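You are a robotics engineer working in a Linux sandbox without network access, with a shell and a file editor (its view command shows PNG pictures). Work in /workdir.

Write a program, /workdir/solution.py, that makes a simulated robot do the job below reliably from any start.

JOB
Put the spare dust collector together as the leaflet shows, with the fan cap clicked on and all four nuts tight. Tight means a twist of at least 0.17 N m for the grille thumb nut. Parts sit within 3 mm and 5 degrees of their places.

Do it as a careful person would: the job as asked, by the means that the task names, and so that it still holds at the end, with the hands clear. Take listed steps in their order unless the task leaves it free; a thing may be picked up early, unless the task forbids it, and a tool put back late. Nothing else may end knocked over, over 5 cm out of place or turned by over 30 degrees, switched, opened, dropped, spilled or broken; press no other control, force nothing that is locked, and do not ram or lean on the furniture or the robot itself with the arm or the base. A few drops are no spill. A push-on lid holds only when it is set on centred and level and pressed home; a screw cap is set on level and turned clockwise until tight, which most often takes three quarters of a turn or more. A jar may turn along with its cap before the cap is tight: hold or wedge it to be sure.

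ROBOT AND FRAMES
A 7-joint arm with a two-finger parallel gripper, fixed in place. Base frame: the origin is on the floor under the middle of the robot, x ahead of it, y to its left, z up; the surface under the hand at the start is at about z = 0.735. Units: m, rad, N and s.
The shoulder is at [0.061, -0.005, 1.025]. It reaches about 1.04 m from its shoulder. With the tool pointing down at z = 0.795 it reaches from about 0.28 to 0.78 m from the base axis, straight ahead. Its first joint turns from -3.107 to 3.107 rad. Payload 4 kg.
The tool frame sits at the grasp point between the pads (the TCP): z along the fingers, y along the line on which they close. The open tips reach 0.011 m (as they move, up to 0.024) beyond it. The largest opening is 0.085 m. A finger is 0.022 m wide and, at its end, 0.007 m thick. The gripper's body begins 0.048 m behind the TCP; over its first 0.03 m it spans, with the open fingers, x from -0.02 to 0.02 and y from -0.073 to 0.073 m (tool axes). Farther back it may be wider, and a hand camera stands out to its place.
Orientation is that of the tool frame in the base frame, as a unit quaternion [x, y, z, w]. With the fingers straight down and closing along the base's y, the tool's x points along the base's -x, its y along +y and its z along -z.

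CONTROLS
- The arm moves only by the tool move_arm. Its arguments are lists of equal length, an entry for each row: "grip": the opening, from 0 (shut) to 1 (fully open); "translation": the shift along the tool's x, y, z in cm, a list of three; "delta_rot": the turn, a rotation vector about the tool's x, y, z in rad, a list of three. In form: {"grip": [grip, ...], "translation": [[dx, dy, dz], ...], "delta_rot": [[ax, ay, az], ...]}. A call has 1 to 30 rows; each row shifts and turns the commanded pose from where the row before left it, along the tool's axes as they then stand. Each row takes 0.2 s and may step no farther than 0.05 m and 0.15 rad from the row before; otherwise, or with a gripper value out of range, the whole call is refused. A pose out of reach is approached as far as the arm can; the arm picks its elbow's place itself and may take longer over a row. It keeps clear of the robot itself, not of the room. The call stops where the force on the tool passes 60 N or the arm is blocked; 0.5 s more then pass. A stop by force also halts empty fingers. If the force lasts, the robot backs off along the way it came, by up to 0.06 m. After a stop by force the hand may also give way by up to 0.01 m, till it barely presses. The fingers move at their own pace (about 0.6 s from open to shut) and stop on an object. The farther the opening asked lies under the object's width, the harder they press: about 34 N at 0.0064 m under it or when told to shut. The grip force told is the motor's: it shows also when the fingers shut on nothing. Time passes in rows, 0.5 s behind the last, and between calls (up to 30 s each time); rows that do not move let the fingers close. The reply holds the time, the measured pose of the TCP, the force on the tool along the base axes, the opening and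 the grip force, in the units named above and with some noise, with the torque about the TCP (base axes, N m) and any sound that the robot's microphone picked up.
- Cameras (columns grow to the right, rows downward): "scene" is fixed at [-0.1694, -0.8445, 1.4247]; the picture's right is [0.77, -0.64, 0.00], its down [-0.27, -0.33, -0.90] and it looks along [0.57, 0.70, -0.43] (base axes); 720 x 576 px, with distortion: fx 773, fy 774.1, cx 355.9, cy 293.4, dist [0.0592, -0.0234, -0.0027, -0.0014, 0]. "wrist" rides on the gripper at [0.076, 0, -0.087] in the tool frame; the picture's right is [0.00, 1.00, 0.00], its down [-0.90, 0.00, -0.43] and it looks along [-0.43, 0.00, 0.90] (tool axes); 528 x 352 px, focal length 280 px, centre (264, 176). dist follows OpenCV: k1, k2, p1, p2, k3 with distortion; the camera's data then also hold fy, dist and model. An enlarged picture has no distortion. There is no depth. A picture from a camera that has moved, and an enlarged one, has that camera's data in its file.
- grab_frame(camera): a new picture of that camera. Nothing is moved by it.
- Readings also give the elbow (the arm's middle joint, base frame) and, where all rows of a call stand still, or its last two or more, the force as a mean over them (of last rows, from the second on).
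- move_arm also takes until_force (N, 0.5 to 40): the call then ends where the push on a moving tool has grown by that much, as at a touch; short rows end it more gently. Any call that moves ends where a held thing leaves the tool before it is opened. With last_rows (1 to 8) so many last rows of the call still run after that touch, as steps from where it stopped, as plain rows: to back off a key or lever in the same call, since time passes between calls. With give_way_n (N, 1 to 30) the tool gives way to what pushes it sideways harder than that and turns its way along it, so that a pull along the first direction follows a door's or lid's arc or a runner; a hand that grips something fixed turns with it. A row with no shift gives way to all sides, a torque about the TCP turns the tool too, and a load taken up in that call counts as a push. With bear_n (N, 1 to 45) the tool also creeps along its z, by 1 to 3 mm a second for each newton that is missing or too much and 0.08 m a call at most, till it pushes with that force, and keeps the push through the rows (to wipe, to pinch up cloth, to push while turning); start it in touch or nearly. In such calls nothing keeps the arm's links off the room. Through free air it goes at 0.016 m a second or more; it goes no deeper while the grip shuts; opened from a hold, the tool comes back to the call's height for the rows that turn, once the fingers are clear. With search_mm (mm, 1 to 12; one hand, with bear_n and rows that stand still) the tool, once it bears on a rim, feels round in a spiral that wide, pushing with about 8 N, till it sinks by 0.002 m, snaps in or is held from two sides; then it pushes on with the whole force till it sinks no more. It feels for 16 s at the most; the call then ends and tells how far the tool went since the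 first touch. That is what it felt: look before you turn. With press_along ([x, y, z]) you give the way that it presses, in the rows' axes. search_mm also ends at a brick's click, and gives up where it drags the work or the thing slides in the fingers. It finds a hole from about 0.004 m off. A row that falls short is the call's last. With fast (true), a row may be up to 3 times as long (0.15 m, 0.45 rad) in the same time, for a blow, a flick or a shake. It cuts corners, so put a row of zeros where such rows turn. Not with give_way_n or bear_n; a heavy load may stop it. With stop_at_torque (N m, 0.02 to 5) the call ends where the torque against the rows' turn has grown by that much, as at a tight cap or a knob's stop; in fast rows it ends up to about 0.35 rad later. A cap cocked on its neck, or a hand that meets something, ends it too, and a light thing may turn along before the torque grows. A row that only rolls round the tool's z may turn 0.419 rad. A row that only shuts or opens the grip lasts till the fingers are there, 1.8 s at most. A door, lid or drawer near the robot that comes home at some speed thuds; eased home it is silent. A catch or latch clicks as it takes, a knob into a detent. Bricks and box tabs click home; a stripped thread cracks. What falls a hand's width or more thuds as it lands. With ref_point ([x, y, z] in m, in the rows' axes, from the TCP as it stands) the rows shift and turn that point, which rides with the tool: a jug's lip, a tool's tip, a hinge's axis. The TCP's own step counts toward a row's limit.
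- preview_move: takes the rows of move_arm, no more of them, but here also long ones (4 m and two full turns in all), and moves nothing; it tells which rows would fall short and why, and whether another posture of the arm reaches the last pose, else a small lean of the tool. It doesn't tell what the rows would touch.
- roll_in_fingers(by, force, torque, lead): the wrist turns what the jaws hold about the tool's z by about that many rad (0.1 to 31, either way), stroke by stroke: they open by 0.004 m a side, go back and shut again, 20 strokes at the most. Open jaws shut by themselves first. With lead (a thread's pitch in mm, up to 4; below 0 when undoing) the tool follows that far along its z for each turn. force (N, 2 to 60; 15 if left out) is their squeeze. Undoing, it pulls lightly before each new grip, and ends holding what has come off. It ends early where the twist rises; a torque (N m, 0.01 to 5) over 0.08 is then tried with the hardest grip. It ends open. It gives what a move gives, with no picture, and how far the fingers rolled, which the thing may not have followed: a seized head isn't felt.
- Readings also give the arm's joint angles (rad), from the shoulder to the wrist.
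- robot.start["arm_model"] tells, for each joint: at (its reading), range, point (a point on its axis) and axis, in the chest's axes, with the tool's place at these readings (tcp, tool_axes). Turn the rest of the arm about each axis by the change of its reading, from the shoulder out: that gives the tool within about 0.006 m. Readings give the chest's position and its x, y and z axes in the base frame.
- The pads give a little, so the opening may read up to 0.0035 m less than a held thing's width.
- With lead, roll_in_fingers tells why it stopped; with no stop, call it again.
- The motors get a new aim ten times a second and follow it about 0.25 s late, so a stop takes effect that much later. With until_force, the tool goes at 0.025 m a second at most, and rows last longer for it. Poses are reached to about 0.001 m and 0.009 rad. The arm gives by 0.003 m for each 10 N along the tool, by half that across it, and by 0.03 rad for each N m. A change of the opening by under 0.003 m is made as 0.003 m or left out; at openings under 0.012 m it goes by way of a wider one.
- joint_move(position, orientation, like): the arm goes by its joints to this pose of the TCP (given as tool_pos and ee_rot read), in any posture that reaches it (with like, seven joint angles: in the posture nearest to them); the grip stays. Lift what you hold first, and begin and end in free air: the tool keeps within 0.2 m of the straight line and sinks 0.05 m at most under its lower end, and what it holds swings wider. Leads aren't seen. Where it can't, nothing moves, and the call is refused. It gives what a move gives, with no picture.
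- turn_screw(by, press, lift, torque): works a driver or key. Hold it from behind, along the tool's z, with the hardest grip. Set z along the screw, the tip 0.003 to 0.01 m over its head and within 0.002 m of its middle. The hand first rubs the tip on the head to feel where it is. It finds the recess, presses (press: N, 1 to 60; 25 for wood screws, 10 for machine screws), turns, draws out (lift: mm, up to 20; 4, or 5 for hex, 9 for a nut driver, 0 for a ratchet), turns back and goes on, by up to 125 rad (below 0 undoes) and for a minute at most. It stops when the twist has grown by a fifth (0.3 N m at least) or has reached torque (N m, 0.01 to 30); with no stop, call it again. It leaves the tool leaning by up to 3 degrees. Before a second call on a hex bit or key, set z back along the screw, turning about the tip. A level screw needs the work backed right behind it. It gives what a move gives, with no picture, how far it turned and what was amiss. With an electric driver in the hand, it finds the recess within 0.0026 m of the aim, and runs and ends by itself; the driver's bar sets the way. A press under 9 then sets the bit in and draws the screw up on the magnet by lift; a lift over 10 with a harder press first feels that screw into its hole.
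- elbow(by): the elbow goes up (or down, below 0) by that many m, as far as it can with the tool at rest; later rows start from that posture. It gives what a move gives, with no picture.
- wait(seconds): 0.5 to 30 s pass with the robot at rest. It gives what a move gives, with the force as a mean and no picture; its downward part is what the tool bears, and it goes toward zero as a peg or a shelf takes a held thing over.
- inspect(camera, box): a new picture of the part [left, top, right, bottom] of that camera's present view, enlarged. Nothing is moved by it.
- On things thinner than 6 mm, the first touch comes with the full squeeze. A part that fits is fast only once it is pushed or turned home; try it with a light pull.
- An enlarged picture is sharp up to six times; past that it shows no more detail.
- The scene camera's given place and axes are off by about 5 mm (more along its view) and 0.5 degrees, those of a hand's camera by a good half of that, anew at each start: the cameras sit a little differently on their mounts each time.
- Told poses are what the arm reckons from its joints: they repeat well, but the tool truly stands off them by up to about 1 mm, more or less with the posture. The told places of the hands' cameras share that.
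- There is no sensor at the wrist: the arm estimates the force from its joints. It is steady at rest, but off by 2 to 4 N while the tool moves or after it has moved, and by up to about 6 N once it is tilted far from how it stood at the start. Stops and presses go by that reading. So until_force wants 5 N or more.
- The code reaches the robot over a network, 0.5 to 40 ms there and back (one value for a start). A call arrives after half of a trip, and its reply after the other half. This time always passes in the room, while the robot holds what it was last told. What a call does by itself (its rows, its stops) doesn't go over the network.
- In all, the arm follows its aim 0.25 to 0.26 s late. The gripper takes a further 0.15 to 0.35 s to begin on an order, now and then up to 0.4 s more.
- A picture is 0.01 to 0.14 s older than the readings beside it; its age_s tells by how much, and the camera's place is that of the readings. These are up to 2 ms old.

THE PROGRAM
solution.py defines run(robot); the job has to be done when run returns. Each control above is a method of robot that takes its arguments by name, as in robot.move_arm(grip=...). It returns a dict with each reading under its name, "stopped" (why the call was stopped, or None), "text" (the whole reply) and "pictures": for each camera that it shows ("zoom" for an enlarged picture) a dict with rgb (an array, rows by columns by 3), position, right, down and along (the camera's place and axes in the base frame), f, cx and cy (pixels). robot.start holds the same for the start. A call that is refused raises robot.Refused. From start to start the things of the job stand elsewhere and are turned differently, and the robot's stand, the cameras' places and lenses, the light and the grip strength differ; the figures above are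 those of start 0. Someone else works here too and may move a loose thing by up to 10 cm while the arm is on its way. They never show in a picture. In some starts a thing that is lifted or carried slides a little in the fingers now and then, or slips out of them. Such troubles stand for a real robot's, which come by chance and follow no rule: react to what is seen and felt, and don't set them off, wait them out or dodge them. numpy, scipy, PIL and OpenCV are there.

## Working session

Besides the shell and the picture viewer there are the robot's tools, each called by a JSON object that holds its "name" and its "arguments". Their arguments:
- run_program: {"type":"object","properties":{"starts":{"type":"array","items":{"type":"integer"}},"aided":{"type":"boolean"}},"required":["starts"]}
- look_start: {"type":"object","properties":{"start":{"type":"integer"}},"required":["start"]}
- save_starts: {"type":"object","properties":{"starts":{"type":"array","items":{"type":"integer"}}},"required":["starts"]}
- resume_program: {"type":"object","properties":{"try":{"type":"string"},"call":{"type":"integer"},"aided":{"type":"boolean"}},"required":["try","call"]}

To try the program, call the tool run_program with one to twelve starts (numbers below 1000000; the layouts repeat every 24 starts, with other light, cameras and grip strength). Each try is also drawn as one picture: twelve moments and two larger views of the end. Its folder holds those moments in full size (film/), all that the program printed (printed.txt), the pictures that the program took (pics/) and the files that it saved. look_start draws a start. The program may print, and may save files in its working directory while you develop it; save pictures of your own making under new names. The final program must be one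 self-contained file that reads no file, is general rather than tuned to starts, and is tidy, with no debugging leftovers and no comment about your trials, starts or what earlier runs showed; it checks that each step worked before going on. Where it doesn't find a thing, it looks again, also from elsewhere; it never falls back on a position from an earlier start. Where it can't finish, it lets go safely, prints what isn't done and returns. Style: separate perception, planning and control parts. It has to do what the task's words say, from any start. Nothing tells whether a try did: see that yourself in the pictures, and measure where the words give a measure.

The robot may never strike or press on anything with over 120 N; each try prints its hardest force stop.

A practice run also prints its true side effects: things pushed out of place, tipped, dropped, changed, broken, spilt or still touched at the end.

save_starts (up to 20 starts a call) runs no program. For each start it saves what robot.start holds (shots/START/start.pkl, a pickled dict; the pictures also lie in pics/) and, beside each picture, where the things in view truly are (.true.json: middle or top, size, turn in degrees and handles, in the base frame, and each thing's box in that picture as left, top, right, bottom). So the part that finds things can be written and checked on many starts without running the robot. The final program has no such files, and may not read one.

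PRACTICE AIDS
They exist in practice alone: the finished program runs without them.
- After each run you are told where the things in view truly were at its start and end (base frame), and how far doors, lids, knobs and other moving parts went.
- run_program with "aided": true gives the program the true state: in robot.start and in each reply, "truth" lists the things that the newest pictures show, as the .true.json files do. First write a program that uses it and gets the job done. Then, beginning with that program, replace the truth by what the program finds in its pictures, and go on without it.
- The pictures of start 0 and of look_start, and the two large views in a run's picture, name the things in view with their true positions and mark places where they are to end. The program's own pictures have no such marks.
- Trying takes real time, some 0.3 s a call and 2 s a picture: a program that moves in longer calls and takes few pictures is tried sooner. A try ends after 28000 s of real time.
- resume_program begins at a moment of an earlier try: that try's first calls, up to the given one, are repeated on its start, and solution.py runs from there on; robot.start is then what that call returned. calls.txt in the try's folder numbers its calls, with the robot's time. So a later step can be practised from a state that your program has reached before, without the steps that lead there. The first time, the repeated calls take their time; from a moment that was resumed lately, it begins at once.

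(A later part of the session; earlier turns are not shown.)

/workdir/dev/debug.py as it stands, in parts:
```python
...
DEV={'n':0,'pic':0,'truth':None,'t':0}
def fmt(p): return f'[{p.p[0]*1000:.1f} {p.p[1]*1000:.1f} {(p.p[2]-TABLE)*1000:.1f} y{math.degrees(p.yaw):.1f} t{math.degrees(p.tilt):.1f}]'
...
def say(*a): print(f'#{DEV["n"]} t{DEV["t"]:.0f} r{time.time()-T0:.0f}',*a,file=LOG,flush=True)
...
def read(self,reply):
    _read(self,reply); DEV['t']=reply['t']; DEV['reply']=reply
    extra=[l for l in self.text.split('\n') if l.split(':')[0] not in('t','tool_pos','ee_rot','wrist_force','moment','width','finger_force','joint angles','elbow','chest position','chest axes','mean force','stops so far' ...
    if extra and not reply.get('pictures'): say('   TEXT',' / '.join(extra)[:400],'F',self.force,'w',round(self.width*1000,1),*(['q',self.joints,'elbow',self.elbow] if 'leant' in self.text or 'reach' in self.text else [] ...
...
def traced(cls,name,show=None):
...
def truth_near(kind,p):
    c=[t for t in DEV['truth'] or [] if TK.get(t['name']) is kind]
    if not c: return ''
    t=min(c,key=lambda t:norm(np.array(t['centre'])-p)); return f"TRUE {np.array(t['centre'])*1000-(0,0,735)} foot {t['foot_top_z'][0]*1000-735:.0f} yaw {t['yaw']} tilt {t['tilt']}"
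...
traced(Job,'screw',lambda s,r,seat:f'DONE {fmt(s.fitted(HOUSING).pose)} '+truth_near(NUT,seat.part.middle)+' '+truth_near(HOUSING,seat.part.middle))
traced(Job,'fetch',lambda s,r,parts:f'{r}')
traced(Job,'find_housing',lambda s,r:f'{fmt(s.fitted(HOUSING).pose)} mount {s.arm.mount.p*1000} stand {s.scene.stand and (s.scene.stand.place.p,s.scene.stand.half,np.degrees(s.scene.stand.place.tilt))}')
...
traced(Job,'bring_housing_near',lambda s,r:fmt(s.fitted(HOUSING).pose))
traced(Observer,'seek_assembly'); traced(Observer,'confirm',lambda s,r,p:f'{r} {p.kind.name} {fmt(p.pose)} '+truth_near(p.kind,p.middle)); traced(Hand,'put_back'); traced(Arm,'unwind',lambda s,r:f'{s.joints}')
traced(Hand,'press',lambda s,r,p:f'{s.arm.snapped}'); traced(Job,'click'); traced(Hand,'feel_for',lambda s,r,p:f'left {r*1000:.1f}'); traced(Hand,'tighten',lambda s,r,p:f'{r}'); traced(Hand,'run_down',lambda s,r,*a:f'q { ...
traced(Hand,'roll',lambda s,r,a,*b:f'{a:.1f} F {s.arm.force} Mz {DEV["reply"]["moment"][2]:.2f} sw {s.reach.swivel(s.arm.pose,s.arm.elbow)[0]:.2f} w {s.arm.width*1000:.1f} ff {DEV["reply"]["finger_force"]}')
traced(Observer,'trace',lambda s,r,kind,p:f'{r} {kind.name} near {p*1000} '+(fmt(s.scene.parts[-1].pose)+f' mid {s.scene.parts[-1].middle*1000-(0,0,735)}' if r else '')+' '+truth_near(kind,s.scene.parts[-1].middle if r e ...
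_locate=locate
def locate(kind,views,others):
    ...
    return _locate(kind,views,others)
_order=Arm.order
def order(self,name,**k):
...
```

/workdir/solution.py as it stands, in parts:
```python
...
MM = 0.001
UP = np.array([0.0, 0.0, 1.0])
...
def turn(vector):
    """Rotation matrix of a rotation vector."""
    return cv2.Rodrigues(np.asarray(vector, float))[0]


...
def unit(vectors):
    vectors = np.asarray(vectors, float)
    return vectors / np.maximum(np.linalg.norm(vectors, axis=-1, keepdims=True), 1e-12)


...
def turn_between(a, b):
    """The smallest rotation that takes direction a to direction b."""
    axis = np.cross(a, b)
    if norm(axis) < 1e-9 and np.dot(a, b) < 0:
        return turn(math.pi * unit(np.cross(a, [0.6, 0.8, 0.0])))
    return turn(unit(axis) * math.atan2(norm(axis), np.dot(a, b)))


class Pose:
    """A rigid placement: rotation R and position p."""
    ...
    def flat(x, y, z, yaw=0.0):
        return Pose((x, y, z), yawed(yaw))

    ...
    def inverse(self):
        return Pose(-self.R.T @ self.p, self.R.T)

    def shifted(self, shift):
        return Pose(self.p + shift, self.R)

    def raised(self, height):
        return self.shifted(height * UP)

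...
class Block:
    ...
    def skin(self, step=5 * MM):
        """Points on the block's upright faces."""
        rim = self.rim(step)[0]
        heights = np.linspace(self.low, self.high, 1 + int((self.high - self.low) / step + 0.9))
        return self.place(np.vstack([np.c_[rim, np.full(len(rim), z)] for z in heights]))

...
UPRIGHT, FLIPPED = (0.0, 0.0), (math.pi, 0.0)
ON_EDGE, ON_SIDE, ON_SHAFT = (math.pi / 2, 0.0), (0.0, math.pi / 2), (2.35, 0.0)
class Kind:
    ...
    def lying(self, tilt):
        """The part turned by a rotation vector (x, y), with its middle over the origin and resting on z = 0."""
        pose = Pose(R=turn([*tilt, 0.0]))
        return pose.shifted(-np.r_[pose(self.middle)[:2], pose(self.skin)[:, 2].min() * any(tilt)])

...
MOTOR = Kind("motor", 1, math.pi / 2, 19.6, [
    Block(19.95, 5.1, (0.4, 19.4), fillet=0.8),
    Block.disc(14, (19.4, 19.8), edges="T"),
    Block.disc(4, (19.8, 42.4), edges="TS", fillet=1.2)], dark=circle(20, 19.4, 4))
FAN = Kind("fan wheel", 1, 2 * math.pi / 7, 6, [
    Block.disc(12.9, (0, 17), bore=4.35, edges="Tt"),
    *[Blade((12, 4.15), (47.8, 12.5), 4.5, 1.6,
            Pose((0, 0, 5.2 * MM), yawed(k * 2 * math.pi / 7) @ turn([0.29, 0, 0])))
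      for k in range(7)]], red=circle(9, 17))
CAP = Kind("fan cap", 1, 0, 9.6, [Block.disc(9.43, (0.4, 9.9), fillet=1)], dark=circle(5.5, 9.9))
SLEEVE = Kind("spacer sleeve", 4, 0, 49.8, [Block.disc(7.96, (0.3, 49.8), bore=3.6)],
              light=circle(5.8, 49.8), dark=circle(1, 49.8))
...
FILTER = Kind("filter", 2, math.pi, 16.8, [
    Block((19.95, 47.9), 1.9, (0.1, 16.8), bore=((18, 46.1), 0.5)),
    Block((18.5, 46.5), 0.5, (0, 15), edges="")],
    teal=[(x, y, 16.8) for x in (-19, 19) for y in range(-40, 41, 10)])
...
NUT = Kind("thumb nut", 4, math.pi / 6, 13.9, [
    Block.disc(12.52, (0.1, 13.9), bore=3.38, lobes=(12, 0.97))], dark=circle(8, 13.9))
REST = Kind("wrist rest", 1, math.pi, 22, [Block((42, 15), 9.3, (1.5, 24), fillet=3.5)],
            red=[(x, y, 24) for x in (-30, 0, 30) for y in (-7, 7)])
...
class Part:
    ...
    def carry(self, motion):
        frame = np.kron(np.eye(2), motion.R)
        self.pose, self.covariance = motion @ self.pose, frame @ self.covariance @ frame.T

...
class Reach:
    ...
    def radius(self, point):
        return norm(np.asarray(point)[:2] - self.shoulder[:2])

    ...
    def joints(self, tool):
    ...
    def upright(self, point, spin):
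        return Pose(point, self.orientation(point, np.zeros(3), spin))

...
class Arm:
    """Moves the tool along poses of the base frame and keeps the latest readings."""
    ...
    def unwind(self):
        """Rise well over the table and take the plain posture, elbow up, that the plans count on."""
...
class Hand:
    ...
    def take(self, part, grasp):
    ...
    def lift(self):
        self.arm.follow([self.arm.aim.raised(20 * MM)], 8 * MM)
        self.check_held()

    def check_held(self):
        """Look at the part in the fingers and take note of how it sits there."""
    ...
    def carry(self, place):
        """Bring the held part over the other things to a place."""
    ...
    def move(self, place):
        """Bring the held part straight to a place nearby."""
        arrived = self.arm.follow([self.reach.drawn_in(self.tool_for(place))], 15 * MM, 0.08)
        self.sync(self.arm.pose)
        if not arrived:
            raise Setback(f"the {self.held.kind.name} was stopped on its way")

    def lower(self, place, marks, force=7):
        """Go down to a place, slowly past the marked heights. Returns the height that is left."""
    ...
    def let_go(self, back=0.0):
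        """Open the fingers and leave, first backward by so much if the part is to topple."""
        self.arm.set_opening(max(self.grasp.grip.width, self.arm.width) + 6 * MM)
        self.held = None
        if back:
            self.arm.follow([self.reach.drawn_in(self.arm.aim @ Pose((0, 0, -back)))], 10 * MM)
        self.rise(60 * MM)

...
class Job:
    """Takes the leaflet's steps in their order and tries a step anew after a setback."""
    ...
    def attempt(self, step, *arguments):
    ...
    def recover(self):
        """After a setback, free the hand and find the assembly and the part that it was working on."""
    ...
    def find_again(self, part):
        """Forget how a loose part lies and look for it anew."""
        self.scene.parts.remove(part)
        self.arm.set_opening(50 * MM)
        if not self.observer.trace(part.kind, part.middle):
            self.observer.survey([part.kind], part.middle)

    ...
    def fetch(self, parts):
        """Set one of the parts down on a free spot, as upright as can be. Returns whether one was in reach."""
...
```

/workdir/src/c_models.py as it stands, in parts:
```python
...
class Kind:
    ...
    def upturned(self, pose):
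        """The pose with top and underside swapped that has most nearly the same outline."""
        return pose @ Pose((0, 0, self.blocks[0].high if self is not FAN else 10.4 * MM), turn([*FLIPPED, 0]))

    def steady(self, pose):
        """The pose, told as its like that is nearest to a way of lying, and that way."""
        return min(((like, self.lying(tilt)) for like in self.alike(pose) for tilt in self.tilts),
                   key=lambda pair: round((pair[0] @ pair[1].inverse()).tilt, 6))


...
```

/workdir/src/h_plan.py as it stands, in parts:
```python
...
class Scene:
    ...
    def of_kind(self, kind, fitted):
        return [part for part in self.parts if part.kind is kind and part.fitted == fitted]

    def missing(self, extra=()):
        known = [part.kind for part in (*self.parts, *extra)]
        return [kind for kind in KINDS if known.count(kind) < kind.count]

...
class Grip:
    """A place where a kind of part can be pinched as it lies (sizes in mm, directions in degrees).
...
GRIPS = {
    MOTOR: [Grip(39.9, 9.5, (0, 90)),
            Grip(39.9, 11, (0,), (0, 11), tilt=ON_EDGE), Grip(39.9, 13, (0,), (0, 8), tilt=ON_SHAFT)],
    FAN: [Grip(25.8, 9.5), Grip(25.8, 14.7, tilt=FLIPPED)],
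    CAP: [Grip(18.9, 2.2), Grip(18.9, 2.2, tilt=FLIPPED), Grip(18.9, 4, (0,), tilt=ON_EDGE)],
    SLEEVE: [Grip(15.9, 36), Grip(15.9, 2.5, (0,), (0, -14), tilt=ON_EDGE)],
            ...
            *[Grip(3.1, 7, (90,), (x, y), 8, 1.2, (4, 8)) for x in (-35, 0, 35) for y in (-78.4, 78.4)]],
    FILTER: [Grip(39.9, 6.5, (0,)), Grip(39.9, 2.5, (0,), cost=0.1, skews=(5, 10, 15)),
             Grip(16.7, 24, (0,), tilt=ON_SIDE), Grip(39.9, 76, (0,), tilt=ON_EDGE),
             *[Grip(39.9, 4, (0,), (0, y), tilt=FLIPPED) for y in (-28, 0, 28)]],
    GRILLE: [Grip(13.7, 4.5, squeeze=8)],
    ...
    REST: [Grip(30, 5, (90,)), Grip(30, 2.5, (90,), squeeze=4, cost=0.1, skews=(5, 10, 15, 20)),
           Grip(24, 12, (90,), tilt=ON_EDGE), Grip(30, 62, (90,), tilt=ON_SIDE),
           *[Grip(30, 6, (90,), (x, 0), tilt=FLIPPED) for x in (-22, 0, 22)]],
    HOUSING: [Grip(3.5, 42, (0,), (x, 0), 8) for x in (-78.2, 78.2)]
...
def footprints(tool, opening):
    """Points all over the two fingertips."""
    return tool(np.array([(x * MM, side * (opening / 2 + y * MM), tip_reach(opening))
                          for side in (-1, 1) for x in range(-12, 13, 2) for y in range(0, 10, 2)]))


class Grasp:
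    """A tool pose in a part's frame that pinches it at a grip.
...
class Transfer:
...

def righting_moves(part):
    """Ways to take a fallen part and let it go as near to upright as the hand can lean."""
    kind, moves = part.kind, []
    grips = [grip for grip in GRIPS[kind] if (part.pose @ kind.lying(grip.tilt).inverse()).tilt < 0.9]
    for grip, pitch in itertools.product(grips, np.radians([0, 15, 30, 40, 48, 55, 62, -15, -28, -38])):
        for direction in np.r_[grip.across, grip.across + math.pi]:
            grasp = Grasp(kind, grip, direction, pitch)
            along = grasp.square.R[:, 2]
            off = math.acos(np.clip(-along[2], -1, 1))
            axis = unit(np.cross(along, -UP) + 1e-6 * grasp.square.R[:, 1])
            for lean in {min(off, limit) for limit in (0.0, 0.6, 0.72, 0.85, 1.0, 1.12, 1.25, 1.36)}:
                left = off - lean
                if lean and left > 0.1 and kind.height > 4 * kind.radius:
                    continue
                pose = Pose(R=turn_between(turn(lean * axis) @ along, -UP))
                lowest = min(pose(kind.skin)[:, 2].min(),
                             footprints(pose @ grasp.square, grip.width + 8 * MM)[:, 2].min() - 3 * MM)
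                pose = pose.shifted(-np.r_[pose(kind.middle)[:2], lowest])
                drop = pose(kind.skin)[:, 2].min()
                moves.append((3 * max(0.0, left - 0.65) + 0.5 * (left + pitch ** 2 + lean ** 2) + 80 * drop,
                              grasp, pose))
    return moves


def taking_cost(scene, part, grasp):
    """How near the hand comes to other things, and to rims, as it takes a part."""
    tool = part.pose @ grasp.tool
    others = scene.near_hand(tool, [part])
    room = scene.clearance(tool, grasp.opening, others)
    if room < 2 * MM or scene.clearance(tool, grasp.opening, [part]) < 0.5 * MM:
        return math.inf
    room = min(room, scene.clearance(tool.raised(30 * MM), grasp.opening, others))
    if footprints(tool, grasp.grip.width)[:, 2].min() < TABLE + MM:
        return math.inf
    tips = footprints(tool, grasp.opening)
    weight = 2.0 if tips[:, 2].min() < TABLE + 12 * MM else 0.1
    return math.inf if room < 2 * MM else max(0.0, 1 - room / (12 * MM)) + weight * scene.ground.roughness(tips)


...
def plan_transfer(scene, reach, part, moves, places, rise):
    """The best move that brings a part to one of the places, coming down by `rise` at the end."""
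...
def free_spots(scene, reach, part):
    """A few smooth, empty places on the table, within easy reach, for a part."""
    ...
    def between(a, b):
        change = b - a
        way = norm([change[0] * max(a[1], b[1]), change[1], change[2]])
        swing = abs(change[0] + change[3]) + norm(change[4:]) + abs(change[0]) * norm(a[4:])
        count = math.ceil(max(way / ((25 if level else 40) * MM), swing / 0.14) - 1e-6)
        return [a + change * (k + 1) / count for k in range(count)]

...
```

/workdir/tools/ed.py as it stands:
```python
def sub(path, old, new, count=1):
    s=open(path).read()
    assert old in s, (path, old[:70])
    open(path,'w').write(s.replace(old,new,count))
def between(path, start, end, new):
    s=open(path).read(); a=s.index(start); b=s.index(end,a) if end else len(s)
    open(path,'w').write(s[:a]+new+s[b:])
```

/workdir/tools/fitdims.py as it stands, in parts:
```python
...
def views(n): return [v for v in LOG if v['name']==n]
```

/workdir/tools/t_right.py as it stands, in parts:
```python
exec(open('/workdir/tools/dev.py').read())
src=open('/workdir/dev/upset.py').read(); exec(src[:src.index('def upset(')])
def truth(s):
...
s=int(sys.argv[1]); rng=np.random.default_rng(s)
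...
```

```bash
cd /workdir; python3 - <<'E'
exec(open('tools/ed.py').read())
h='src/h_plan.py'
between(h,'def righting_moves(','def taking_cost(','''def let_go_at(kind, grasp, lean):
    """The pose of a held part over the table when the tool leans so far to bring it toward upright."""
    along = grasp.square.R[:, 2]
    axis = unit(np.cross(along, -UP) + 1e-6 * grasp.square.R[:, 1])
    pose = Pose(R=turn_between(turn(lean * axis) @ along, -UP))
    tips = footprints(pose @ grasp.square, grasp.grip.width + 8 * MM)
    lowest = min(pose(kind.skin)[:, 2].min(), tips[:, 2].min() - 3 * MM)
    return pose.shifted(-np.r_[pose(kind.middle)[:2], lowest])


def righting_moves(part):
    """Ways to take a fallen part and let it go so that it drops upright, or else lies handier."""
    kind, moves = part.kind, []
    grips = [grip for grip in GRIPS[kind] if (part.pose @ kind.lying(grip.tilt).inverse()).tilt < 0.9]
    for grip, pitch in itertools.product(grips, np.radians([0, 15, 30, 40, 48, 55, 62, -15, -28, -38])):
        for direction, skew in itertools.product(np.r_[grip.across, grip.across + math.pi],
                                                 [0.0, *grip.skews, *-grip.skews]):
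            grasp = Grasp(kind, grip, direction, pitch, skew)
            off = math.acos(np.clip(-grasp.square.R[2, 2], -1, 1))
            for lean in {min(off, limit) for limit in (0.0, 0.6, 0.72, 0.85, 1.0, 1.12, 1.25, 1.36)}:
                pose = let_go_at(kind, grasp, lean)
                tipping = math.atan2((kind.skin[:, :2] @ -unit(pose.R[2, :2])).max(), kind.height / 2)
                if not (lean and kind is SLEEVE and pose.tilt > 0.1):
                    cost = (3 * max(0.0, pose.tilt - 0.6 * tipping) + 0.5 * (pose.tilt + pitch ** 2 + lean ** 2)
                            + 80 * (pose(kind.skin)[:, 2].min()) + 8 * abs(skew))
                    moves.append((cost, grasp, pose))
    return moves


''')
sub(h,'''    FILTER: [Grip(39.9, 6.5, (0,)), Grip(39.9, 2.5, (0,), cost=0.1, skews=(5, 10, 15)),
             Grip(16.7, 24, (0,), tilt=ON_SIDE),''','''    FILTER: [Grip(39.9, 6.5, (0,)), Grip(39.9, 2.5, (0,), cost=0.1, skews=(5, 10, 15)),
             Grip(16.7, 24, (0,), skews=(8, 15), tilt=ON_SIDE),''')
sub(h,"Grip(39.9, 4, (0,), (0, y), tilt=FLIPPED)","Grip(39.9, 4, (0,), (0, y), skews=(8, 15), tilt=FLIPPED)")
sub(h,"Grip(24, 12, (90,), tilt=ON_EDGE)","Grip(24, 12, (90,), skews=(10, 20), tilt=ON_EDGE)")
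sub(h,"Grip(30, 6, (90,), (x, 0), tilt=FLIPPED)","Grip(30, 5, (90,), (x, 0), skews=(10, 20), tilt=FLIPPED)")
d='dev/debug.py'
between(d,'_locate=locate','_order=Arm.order','''_suspects=suspects
def suspects(kind,views,others):
    pickle.dump(dict(kind=kind.name,views=[v.n for v in views],others=[(k.name,p.p,p.R) for k,p in others],truth=DEV['truth']),open(f'loc{views[0].n:03d}.pkl','wb'))
    return _suspects(kind,views,others)
_likeliest=likeliest
def likeliest(kind,pose,views,others):
    pickle.dump(dict(kind=kind.name,pose=(pose.p,pose.R),views=[v.n for v in views],others=[(k.name,p.p,p.R) for k,p in others],truth=DEV['truth']),open(f'lik{views[0].n:03d}.pkl','wb'))
    return _likeliest(kind,pose,views,others)
''')
sub(d,"traced(Observer,'confirm',lambda s,r,p:f'{r} {p.kind.name} {fmt(p.pose)} '+truth_near(p.kind,p.middle))","traced(Observer,'examine',lambda s,r,p:f'{r[0]:.2f} {p.kind.name} mid {r[1].middle*1000-(0,0,735)} y{math.degrees(r[1].pose.yaw):.0f} t{math.degrees(r[1].pose.tilt):.0f} '+truth_near(p.kind,p.middle))")
between(d,"traced(Observer,'trace'","_suspects=","traced(Observer,'trace',lambda s,r,kind,p:f'{r} {kind.name} near {p*1000} '+('' if r else truth_near(kind,p)))\n")
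open('dev/upset.py','w').write('''
# ---- dev harness: lay parts down wrongly on purpose, then let the job right them ----
def upsetting_moves(part,total):
    kind=part.kind; grip=GRIPS[kind][0]; moves=[]
    for pitch in np.radians([62,55,48,40,-38,-28]):
        for direction in np.r_[grip.across,grip.across+math.pi][::1 if len(grip.across)<7 else 2]:
            grasp=Grasp(kind,grip,direction,pitch); lean=total-abs(pitch)
            if lean>1.4: continue
            pose=let_go_at(kind,grasp,-lean)
            moves.append((60*pose(kind.skin)[:,2].min()+0.5*(pitch**2+lean**2),grasp,pose))
    return moves
def upset(job,part,total):
    for again in (0,1):
        tilt=part.pose; part.pose=part.pose@Pose(R=turn([0.5,0,0])); spots=free_spots(job.scene,job.reach,part); part.pose=tilt
        places=[Pose.flat(*spot,k*math.pi/6) for spot in spots for k in range(12)]
        T=plan_transfer(job.scene,job.reach,part,upsetting_moves(part,total),places,60*MM)
        if T: break
        if again or not job.fetch([part]): say('UPSET impossible',part.kind.name,len(spots)); return False
    job.part=part; h=job.hand
    h.take(part,T.grasp); h.lift(); h.carry(T.place.raised(30*MM))
    with contextlib.suppress(Setback): h.check_held()
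    h.move(T.place.raised(15*MM)); h.lower(T.place,[0.0]); h.let_go(2*part.kind.radius)
    say('UPSET',part.kind.name,'%.0f'%math.degrees(total),fmt(T.place)); job.part=None
    return T.place
def harness(job):
    rng=np.random.default_rng(int(abs(job.arm.joints.sum())*1e6))
    job.arm.unwind(); job.attempt(job.find_housing); job.attempt(job.find_parts)
    kinds=[CAP,NUT,SLEEVE,FILTER,REST,FAN,MOTOR]; rng.shuffle(kinds)
    for kind in kinds:
        parts=sorted(job.scene.of_kind(kind,False),key=lambda p:job.reach.radius(p.middle))
        if not parts: continue
        part=parts[rng.integers(min(2,len(parts))) if kind is NUT else 0]
        total={CAP:[1.57,1.57],NUT:[1.57,1.57],SLEEVE:[1.57,1.57],FILTER:[2.02,2.02],REST:[2.02,2.02],FAN:[2.02,2.02],MOTOR:[1.57,2.02]}[kind][rng.integers(2)]
        try:
            place=upset(job,part,total)
            if not place: continue
            job.find_again(part)
            if kind in job.scene.missing(): say('LOST',kind.name); continue
            part=job.scene.parts[-1]
            if kind in (CAP,NUT) and part.fallen and rng.random()<0.7:
                if part.pose.R[:,2]@place.R[:,2]<0: say('AXIS reversed',kind.name)
                else: part.pose=kind.steady(kind.upturned(part.pose))[0]
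                say('FLIP ON PURPOSE',kind.name)
            for k in range(5):
                if not part.fallen: break
                try: ok=job.fetch([part])
                except Setback as e:
                    job.recover(); ok=True
                if not ok or kind in job.scene.missing(): break
                part=job.scene.parts[-1]
            say('RESULT',kind.name,'moves',k,'t%.0f'%math.degrees(part.pose.tilt),truth_near(kind,part.middle))
        except Setback as e:
            say('HARNESS setback',kind.name,e)
            with contextlib.suppress(Setback): job.recover()
Job.do=harness
''')
sub(d,"traced(Job,'fetch',","traced(Hand,'let_go',lambda s,r,*a:f'lean {math.degrees(math.acos(-s.arm.pose.R[2,2])):.0f}')\ntraced(Job,'fetch',")
E
sed -i "s/^src=open.*$//" tools/t_right.py
export OMP_NUM_THREADS=1 OPENBLAS_NUM_THREADS=1; python3 tools/t_right.py 13; tools/build.sh dev/debug.py dev/upset.py; python3 -m pyflakes solution.py 2>/dev/null | head
```

```text
fan cap [180.   0.] pitch 62 lean 41 left 77 drop 7.0 r0.56 2.2s | pitch 62 lean 41 left 77 drop 6.9 r0.54 2.8s
fan cap [90.  0.] pitch -15 lean 41 left 34 drop 5.4 r0.55 0.1s | pitch 48 lean 0 left 42 drop 0.0 r0.55 0.1s
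thumb nut [90.  0.] pitch 15 lean 41 left 34 drop 2.6 r0.51 0.1s | pitch 15 lean 41 left 34 drop 2.6 r0.51 0.1s
spacer sleeve [90.  0.] pitch -15 lean 72 left 3 drop 0.0 r0.54 0.2s | pitch -28 lean 57 left 5 drop 0.0 r0.52 0.1s
filter [ 0. 90.] pitch -15 lean 49 left 41 drop 0.0 r0.45 0.2s | pitch 15 lean 49 left 41 drop 0.0 r0.39 0.2s
filter [90.  0.] pitch 30 lean 34 left 26 drop 0.0 r0.47 0.2s | pitch 30 lean 34 left 26 drop 0.0 r0.47 0.1s
filter [180.   0.] pitch -38 lean 78 left 64 drop -0.0 r0.50 0.7s | pitch -38 lean 78 left 64 drop 0.0 r0.50 0.5s
wrist rest [90.  0.] pitch 30 lean 49 left 41 drop 0.0 r0.51 0.2s | pitch -28 lean 49 left 41 drop 0.0 r0.47 0.2s
wrist rest [ 0. 90.] pitch 48 lean 34 left 8 drop 0.0 r0.52 0.1s | pitch -28 lean 34 left 28 drop 0.0 r0.54 0.1s
wrist rest [180.   0.] pitch 40 lean 49 left 91 drop 0.0 r0.50 0.9s | pitch 62 lean 57 left 61 drop 0.0 r0.50 0.8s
fan wheel [180.   0.] pitch -38 lean 78 left 64 drop 0.0 r0.56 1.2s | pitch -38 lean 78 left 64 drop -0.0 r0.56 1.4s
motor [90.  0.] pitch 30 lean 34 left 26 drop 0.0 r0.50 0.1s | pitch -28 lean 41 left 21 drop 0.0 r0.51 0.1s
motor [134.65   0.  ] pitch -38 lean 64 left 32 drop 0.0 r0.52 0.2s | pitch -38 lean 64 left 32 drop 0.0 r0.52 0.1s
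2432 solution.py
```

{"name": "run_program", "arguments": {"starts": [106,205,102,97,101,104,110,203], "aided": true}}

```text
start 106: the program ran to its end; ended at 588 s after 378 calls; force stops 0; side effects: none; picture: runs/029_start106/film.png
truly, at the start (base frame, m): dust collector housing middle [0.588, 0.104, 0.784], turned -42.0 degrees; fan motor middle [0.583, 0.424, 0.76], turned -92.0 degrees; fan wheel middle [0.717, 0.332, 0.748], turned -92.0 degrees; spacer sleeve middle [0.766, 0.069, 0.76], turned 163.0 degrees; spacer sleeve middle [0.738, -0.133, 0.764], turned 63.0 degrees; spacer sleeve middle [0.738, -0.001, 0.76], turned -39.0 degrees; spacer sleeve middle [0.666, -0.134, 0.764], turned -80.0 degrees; filter frame middle [0.738, 0.5, 0.75], turned -92.0 degrees; pleated filter middle [0.586, 0.546, 0.747], turned 147.0 degrees; pleated filter middle [0.603, -0.315, 0.747], turned 0.0 degrees; slotted grille middle [0.752, -0.254, 0.756], turned -97.0 degrees; wrist rest middle [0.8, 0.332, 0.751], turned -92.0 degrees; fan cap middle [0.516, 0.331, 0.74], turned 161.0 degrees; grille thumb nut middle [0.643, -0.098, 0.746], turned -90.0 degrees; grille thumb nut middle [0.629, -0.195, 0.746], turned -19.0 degrees; grille thumb nut middle [0.594, -0.074, 0.746], turned -22.0 degrees
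truly, at the end (base frame, m): dust collector housing middle [0.588, 0.104, 0.784], turned -42.0 degrees; fan motor middle [0.571, 0.354, 0.76], turned -104.0 degrees; fan wheel middle [0.386, 0.283, 0.743], turned -54.0 degrees; spacer sleeve middle [0.766, 0.069, 0.76], turned 163.0 degrees; spacer sleeve middle [0.738, -0.133, 0.764], turned 63.0 degrees; spacer sleeve middle [0.738, -0.001, 0.76], turned -39.0 degrees; spacer sleeve middle [0.44, -0.261, 0.76], turned 9.0 degrees; filter frame middle [0.738, 0.5, 0.75], turned -92.0 degrees; pleated filter middle [0.586, 0.546, 0.747], turned 147.0 degrees; pleated filter middle [0.388, 0.493, 0.743], turned -117.0 degrees; slotted grille middle [0.752, -0.254, 0.756], turned -97.0 degrees; wrist rest middle [0.483, -0.179, 0.747], turned 90.0 degrees; fan cap middle [0.516, 0.331, 0.74], turned 161.0 degrees; grille thumb nut middle [0.643, -0.098, 0.746], turned -90.0 degrees; grille thumb nut middle [0.631, -0.194, 0.746], turned -19.0 degrees; grille thumb nut middle [0.594, -0.074, 0.746], turned -22.0 degrees
Not done: motor, fan wheel, fan cap, spacer sleeve, spacer sleeve, spacer sleeve, spacer sleeve, filter frame, filter, filter, grille, thumb nut, thumb nut, thumb nut, thumb nut, wrist rest.

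start 205: the program ran to its end; ended at 854 s after 513 calls; force stops 0; side effects: none; picture: runs/029_start205/film.png
truly, at the start (base frame, m): dust collector housing middle [0.646, 0.129, 0.784], turned -1.0 degrees; fan motor middle [0.55, 0.358, 0.76], turned -90.0 degrees; fan wheel middle [0.679, 0.379, 0.747], turned -90.0 degrees; spacer sleeve middle [0.638, -0.028, 0.764], turned 68.0 degrees; spacer sleeve middle [0.633, -0.09, 0.764], turned -180.0 degrees; spacer sleeve middle [0.705, 0.251, 0.76], turned -25.0 degrees; spacer sleeve middle [0.628, -0.128, 0.764], turned -68.0 degrees; filter frame middle [0.695, 0.548, 0.75], turned -90.0 degrees; pleated filter middle [0.553, 0.55, 0.747], turned 0.0 degrees; pleated filter middle [0.567, -0.232, 0.747], turned -17.0 degrees; slotted grille middle [0.695, -0.248, 0.756], turned -90.0 degrees; wrist rest middle [0.763, 0.382, 0.751], turned -90.0 degrees; fan cap middle [0.444, 0.521, 0.74], turned -169.0 degrees; grille thumb nut middle [0.589, 0.012, 0.742], turned 12.0 degrees; grille thumb nut middle [0.676, -0.138, 0.746], turned -38.0 degrees; grille thumb nut middle [0.426, -0.025, 0.742], turned -128.0 degrees
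truly, at the end (base frame, m): dust collector housing middle [0.646, 0.129, 0.784], turned -1.0 degrees; fan motor middle [0.374, 0.153, 0.757], turned 30.0 degrees; fan wheel middle [0.539, 0.25, 0.743], turned -134.0 degrees; spacer sleeve middle [0.435, -0.231, 0.76], turned 34.0 degrees; spacer sleeve middle [0.633, -0.09, 0.764], turned -180.0 degrees; spacer sleeve middle [0.705, 0.251, 0.76], turned -25.0 degrees; spacer sleeve middle [0.628, -0.128, 0.764], turned -68.0 degrees; filter frame middle [0.695, 0.548, 0.75], turned -90.0 degrees; pleated filter middle [0.553, 0.55, 0.747], turned 0.0 degrees; pleated filter middle [0.38, -0.162, 0.743], turned 150.0 degrees; slotted grille middle [0.695, -0.248, 0.756], turned -90.0 degrees; wrist rest middle [0.399, 0.35, 0.747], turned -53.0 degrees; fan cap middle [0.36, 0.458, 0.74], turned 174.0 degrees; grille thumb nut middle [0.589, 0.012, 0.742], turned 12.0 degrees; grille thumb nut middle [0.676, -0.138, 0.746], turned -38.0 degrees; grille thumb nut middle [0.426, -0.025, 0.742], turned -128.0 degrees
Not done: motor, fan wheel, fan cap, spacer sleeve, spacer sleeve, spacer sleeve, spacer sleeve, filter frame, filter, filter, grille, thumb nut, thumb nut, thumb nut, thumb nut, wrist rest.

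start 102: the program ran to its end; ended at 622 s after 409 calls; force stops 0; side effects: none; picture: runs/029_start102/film.png
truly, at the start (base frame, m): dust collector housing middle [0.643, 0.079, 0.784], turned 146.0 degrees; fan motor middle [0.41, 0.28, 0.757], turned -7.0 degrees; fan wheel middle [0.679, 0.329, 0.747], turned -90.0 degrees; spacer sleeve middle [0.776, -0.111, 0.764], turned -136.0 degrees; spacer sleeve middle [0.684, -0.159, 0.764], turned -169.0 degrees; spacer sleeve middle [0.65, -0.083, 0.764], turned 124.0 degrees; spacer sleeve middle [0.73, -0.147, 0.764], turned 84.0 degrees; filter frame middle [0.695, 0.498, 0.75], turned -90.0 degrees; pleated filter middle [0.57, 0.456, 0.747], turned -13.0 degrees; pleated filter middle [0.565, -0.337, 0.747], turned -158.0 degrees; slotted grille middle [0.728, -0.322, 0.756], turned -157.0 degrees; wrist rest middle [0.763, 0.332, 0.751], turned -90.0 degrees; fan cap middle [0.429, 0.469, 0.74], turned -141.0 degrees; grille thumb nut middle [0.593, -0.098, 0.746], turned -90.0 degrees; grille thumb nut middle [0.593, -0.156, 0.746], turned -90.0 degrees; grille thumb nut middle [0.546, -0.196, 0.746], turned 10.0 degrees
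truly, at the end (base frame, m): 
Not done: motor, fan wheel, fan cap, spacer sleeve, spacer sleeve, spacer sleeve, spacer sleeve, filter frame, filter, filter, grille, thumb nut, thumb nut, thumb nut, thumb nut, wrist rest.

start 97: the program ran to its end; ended at 399 s after 248 calls; force stops 0; side effects: none; picture: runs/029_start97/film.png
truly, at the start (base frame, m): dust collector housing middle [0.555, 0.133, 0.784], turned 137.0 degrees; fan motor middle [0.444, 0.389, 0.757], turned 31.0 degrees; fan wheel middle [0.679, 0.379, 0.747], turned -90.0 degrees; spacer sleeve middle [0.718, 0.067, 0.76], turned 23.0 degrees; spacer sleeve middle [0.687, -0.14, 0.764], turned -46.0 degrees; spacer sleeve middle [0.736, 0.157, 0.76], turned 2.0 degrees; spacer sleeve middle [0.582, -0.232, 0.764], turned -132.0 degrees; filter frame middle [0.695, 0.548, 0.75], turned -90.0 degrees; pleated filter middle [0.553, 0.55, 0.747], turned 0.0 degrees; pleated filter middle [0.52, -0.274, 0.747], turned 0.0 degrees; slotted grille middle [0.695, -0.248, 0.756], turned -90.0 degrees; wrist rest middle [0.763, 0.382, 0.751], turned -90.0 degrees; fan cap middle [0.442, 0.525, 0.74], turned -137.0 degrees; grille thumb nut middle [0.593, -0.058, 0.746], turned 127.0 degrees; grille thumb nut middle [0.741, -0.102, 0.746], turned 116.0 degrees; grille thumb nut middle [0.537, -0.048, 0.746], turned -90.0 degrees
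truly, at the end (base frame, m): dust collector housing middle [0.555, 0.133, 0.784], turned 137.0 degrees; fan motor middle [0.363, 0.422, 0.757], turned 60.0 degrees; fan wheel middle [0.362, 0.229, 0.743], turned -102.0 degrees; spacer sleeve middle [0.718, 0.067, 0.76], turned 23.0 degrees; spacer sleeve middle [0.687, -0.14, 0.764], turned -46.0 degrees; spacer sleeve middle [0.736, 0.157, 0.76], turned 2.0 degrees; spacer sleeve middle [0.443, 0.292, 0.76], turned 54.0 degrees; filter frame middle [0.695, 0.548, 0.75], turned -90.0 degrees; pleated filter middle [0.553, 0.55, 0.747], turned 0.0 degrees; pleated filter middle [0.401, -0.21, 0.743], turned 60.0 degrees; slotted grille middle [0.695, -0.248, 0.756], turned -90.0 degrees; wrist rest middle [0.553, 0.375, 0.751], turned -90.0 degrees; fan cap middle [0.369, 0.54, 0.74], turned 106.0 degrees; grille thumb nut middle [0.593, -0.058, 0.746], turned 127.0 degrees; grille thumb nut middle [0.741, -0.102, 0.746], turned 116.0 degrees; grille thumb nut middle [0.537, -0.048, 0.746], turned -90.0 degrees
Not done: motor, fan wheel, fan cap, spacer sleeve, spacer sleeve, spacer sleeve, spacer sleeve, filter frame, filter, filter, grille, thumb nut, thumb nut, thumb nut, thumb nut, wrist rest.

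start 101: the program ran to its end; ended at 485 s after 291 calls; force stops 0; side effects: none; picture: runs/029_start101/film.png
truly, at the start (base frame, m): dust collector housing middle [0.638, 0.111, 0.784], turned -17.0 degrees; fan motor middle [0.338, 0.408, 0.757], turned -126.0 degrees; fan wheel middle [0.625, 0.327, 0.747], turned -101.0 degrees; spacer sleeve middle [0.773, 0.107, 0.76], turned 170.0 degrees; spacer sleeve middle [0.589, -0.179, 0.764], turned 52.0 degrees; spacer sleeve middle [0.771, -0.081, 0.764], turned 73.0 degrees; spacer sleeve middle [0.691, -0.144, 0.764], turned 167.0 degrees; filter frame middle [0.695, 0.498, 0.75], turned -90.0 degrees; pleated filter middle [0.562, 0.513, 0.747], turned 15.0 degrees; pleated filter middle [0.562, -0.29, 0.747], turned -80.0 degrees; slotted grille middle [0.732, -0.315, 0.756], turned 79.0 degrees; wrist rest middle [0.763, 0.332, 0.751], turned -90.0 degrees; fan cap middle [0.347, 0.271, 0.74], turned -57.0 degrees; grille thumb nut middle [0.593, -0.098, 0.746], turned -90.0 degrees; grille thumb nut middle [0.596, -0.217, 0.746], turned -179.0 degrees; grille thumb nut middle [0.382, -0.307, 0.742], turned 180.0 degrees
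truly, at the end (base frame, m): dust collector housing middle [0.638, 0.111, 0.784], turned -17.0 degrees; fan motor middle [0.269, 0.365, 0.757], turned -120.0 degrees; spacer sleeve middle [0.773, 0.107, 0.76], turned 170.0 degrees; spacer sleeve middle [0.482, 0.271, 0.76], turned 153.0 degrees; spacer sleeve middle [0.771, -0.081, 0.764], turned 73.0 degrees; spacer sleeve middle [0.691, -0.144, 0.764], turned 167.0 degrees; filter frame middle [0.695, 0.498, 0.75], turned -90.0 degrees; pleated filter middle [0.562, 0.513, 0.747], turned 15.0 degrees; pleated filter middle [0.42, -0.174, 0.743], turned -120.0 degrees; slotted grille middle [0.732, -0.315, 0.756], turned 79.0 degrees; wrist rest middle [0.398, 0.157, 0.747], turned -47.0 degrees; fan cap middle [0.347, 0.271, 0.74], turned -57.0 degrees; grille thumb nut middle [0.593, -0.098, 0.746], turned -90.0 degrees; grille thumb nut middle [0.596, -0.217, 0.746], turned -179.0 degrees; grille thumb nut middle [0.382, -0.307, 0.742], turned 180.0 degrees; grille thumb nut middle [0.542, -0.221, 0.746], turned 132.0 degrees
Not done: motor, fan wheel, fan cap, spacer sleeve, spacer sleeve, spacer sleeve, spacer sleeve, filter frame, filter, filter, grille, thumb nut, thumb nut, thumb nut, thumb nut, wrist rest.

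start 104: the program ran to its end; ended at 506 s after 301 calls; force stops 0; side effects: none; picture: runs/029_start104/film.png
truly, at the start (base frame, m): dust collector housing middle [0.55, -0.067, 0.784], turned 13.0 degrees; fan motor middle [0.518, 0.155, 0.76], turned 1.0 degrees; fan wheel middle [0.679, 0.179, 0.747], turned -90.0 degrees; spacer sleeve middle [0.785, -0.058, 0.76], turned -118.0 degrees; spacer sleeve middle [0.769, -0.325, 0.764], turned 155.0 degrees; spacer sleeve middle [0.729, -0.123, 0.76], turned -168.0 degrees; spacer sleeve middle [0.67, -0.334, 0.764], turned 0.0 degrees; filter frame middle [0.695, 0.348, 0.75], turned -90.0 degrees; pleated filter middle [0.561, 0.264, 0.747], turned -166.0 degrees; pleated filter middle [0.548, -0.487, 0.747], turned 67.0 degrees; slotted grille middle [0.766, -0.479, 0.756], turned 95.0 degrees; wrist rest middle [0.763, 0.182, 0.751], turned -90.0 degrees; fan cap middle [0.407, 0.152, 0.74], turned 24.0 degrees; grille thumb nut middle [0.593, -0.248, 0.746], turned -90.0 degrees; grille thumb nut middle [0.631, -0.306, 0.746], turned 24.0 degrees; grille thumb nut middle [0.547, -0.381, 0.746], turned -100.0 degrees
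truly, at the end (base frame, m): dust collector housing middle [0.55, -0.067, 0.784], turned 13.0 degrees; fan motor middle [0.443, -0.29, 0.757], turned -30.0 degrees; fan wheel middle [0.427, 0.309, 0.743], turned -42.0 degrees; spacer sleeve middle [0.785, -0.058, 0.76], turned -118.0 degrees; spacer sleeve middle [0.769, -0.325, 0.764], turned 155.0 degrees; spacer sleeve middle [0.299, -0.417, 0.76], turned -142.0 degrees; spacer sleeve middle [0.67, -0.334, 0.764], turned 0.0 degrees; filter frame middle [0.695, 0.348, 0.75], turned -90.0 degrees; pleated filter middle [0.364, -0.195, 0.743], turned 150.0 degrees; pleated filter middle [0.548, -0.487, 0.747], turned 67.0 degrees; slotted grille middle [0.766, -0.479, 0.756], turned 95.0 degrees; wrist rest middle [0.294, 0.324, 0.747], turned 147.0 degrees; fan cap middle [0.407, 0.152, 0.74], turned 24.0 degrees; grille thumb nut middle [0.434, -0.383, 0.742], turned 63.0 degrees; grille thumb nut middle [0.631, -0.306, 0.746], turned 24.0 degrees; grille thumb nut middle [0.547, -0.381, 0.746], turned -100.0 degrees
Not done: motor, fan wheel, fan cap, spacer sleeve, spacer sleeve, spacer sleeve, spacer sleeve, filter frame, filter, filter, grille, thumb nut, thumb nut, thumb nut, thumb nut, wrist rest.

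start 110: the program ran to its end; ended at 554 s after 342 calls; force stops 0; side effects: none; picture: runs/029_start110/film.png
truly, at the start (base frame, m): dust collector housing middle [0.596, 0.111, 0.784], turned -174.0 degrees; fan motor middle [0.556, 0.378, 0.76], turned 156.0 degrees; fan wheel middle [0.679, 0.329, 0.747], turned -90.0 degrees; spacer sleeve middle [0.73, 0.111, 0.76], turned 142.0 degrees; spacer sleeve middle [0.768, -0.151, 0.764], turned -176.0 degrees; spacer sleeve middle [0.757, -0.012, 0.76], turned -162.0 degrees; spacer sleeve middle [0.662, -0.189, 0.764], turned -118.0 degrees; filter frame middle [0.695, 0.498, 0.75], turned -90.0 degrees; pleated filter middle [0.553, 0.5, 0.747], turned 0.0 degrees; pleated filter middle [0.56, -0.239, 0.747], turned 8.0 degrees; slotted grille middle [0.725, -0.316, 0.756], turned -8.0 degrees; wrist rest middle [0.763, 0.332, 0.751], turned -90.0 degrees; fan cap middle [0.398, 0.381, 0.74], turned 131.0 degrees; grille thumb nut middle [0.626, -0.159, 0.746], turned -95.0 degrees; grille thumb nut middle [0.705, -0.132, 0.746], turned -105.0 degrees; grille thumb nut middle [0.498, -0.323, 0.746], turned -133.0 degrees
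truly, at the end (base frame, m): 
Not done: motor, fan wheel, fan cap, spacer sleeve, spacer sleeve, spacer sleeve, spacer sleeve, filter frame, filter, filter, grille, thumb nut, thumb nut, thumb nut, thumb nut, wrist rest.

start 203: the program ran to its end; ended at 620 s after 357 calls; force stops 0; side effects: none; picture: runs/029_start203/film.png
truly, at the start (base frame, m): dust collector housing middle [0.604, 0.233, 0.784], turned -96.0 degrees; fan motor middle [0.395, 0.457, 0.757], turned -82.0 degrees; fan wheel middle [0.67, 0.42, 0.747], turned 14.0 degrees; spacer sleeve middle [0.612, 0.097, 0.76], turned 21.0 degrees; spacer sleeve middle [0.616, -0.056, 0.764], turned 102.0 degrees; spacer sleeve middle [0.734, 0.165, 0.76], turned -174.0 degrees; spacer sleeve middle [0.724, -0.064, 0.764], turned 124.0 degrees; filter frame middle [0.695, 0.598, 0.75], turned -90.0 degrees; pleated filter middle [0.539, 0.567, 0.747], turned 150.0 degrees; pleated filter middle [0.507, -0.188, 0.747], turned -179.0 degrees; slotted grille middle [0.753, -0.215, 0.756], turned 179.0 degrees; wrist rest middle [0.763, 0.432, 0.751], turned -90.0 degrees; fan cap middle [0.429, 0.372, 0.74], turned -176.0 degrees; grille thumb nut middle [0.58, 0.01, 0.746], turned 122.0 degrees; grille thumb nut middle [0.582, -0.061, 0.746], turned -91.0 degrees; grille thumb nut middle [0.536, -0.014, 0.746], turned 176.0 degrees
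truly, at the end (base frame, m): dust collector housing middle [0.604, 0.233, 0.784], turned -96.0 degrees; fan motor middle [0.319, 0.403, 0.757], turned -120.0 degrees; fan wheel middle [0.667, 0.42, 0.747], turned 16.0 degrees; spacer sleeve middle [0.612, 0.097, 0.76], turned 21.0 degrees; spacer sleeve middle [0.34, 0.553, 0.76], turned 4.0 degrees; spacer sleeve middle [0.734, 0.165, 0.76], turned -174.0 degrees; spacer sleeve middle [0.724, -0.064, 0.764], turned 124.0 degrees; filter frame middle [0.695, 0.598, 0.75], turned -90.0 degrees; pleated filter middle [0.539, 0.567, 0.747], turned 150.0 degrees; pleated filter middle [0.396, -0.176, 0.743], turned 150.0 degrees; slotted grille middle [0.753, -0.215, 0.756], turned 179.0 degrees; wrist rest middle [0.41, 0.266, 0.747], turned -60.0 degrees; fan cap middle [0.625, -0.115, 0.744], turned 11.0 degrees; grille thumb nut middle [0.58, 0.01, 0.746], turned 122.0 degrees; grille thumb nut middle [0.582, -0.061, 0.746], turned -91.0 degrees; grille thumb nut middle [0.536, -0.014, 0.746], turned 176.0 degrees
Not done: motor, fan wheel, fan cap, spacer sleeve, spacer sleeve, spacer sleeve, spacer sleeve, filter frame, filter, filter, grille, thumb nut, thumb nut, thumb nut, thumb nut, wrist rest.
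```

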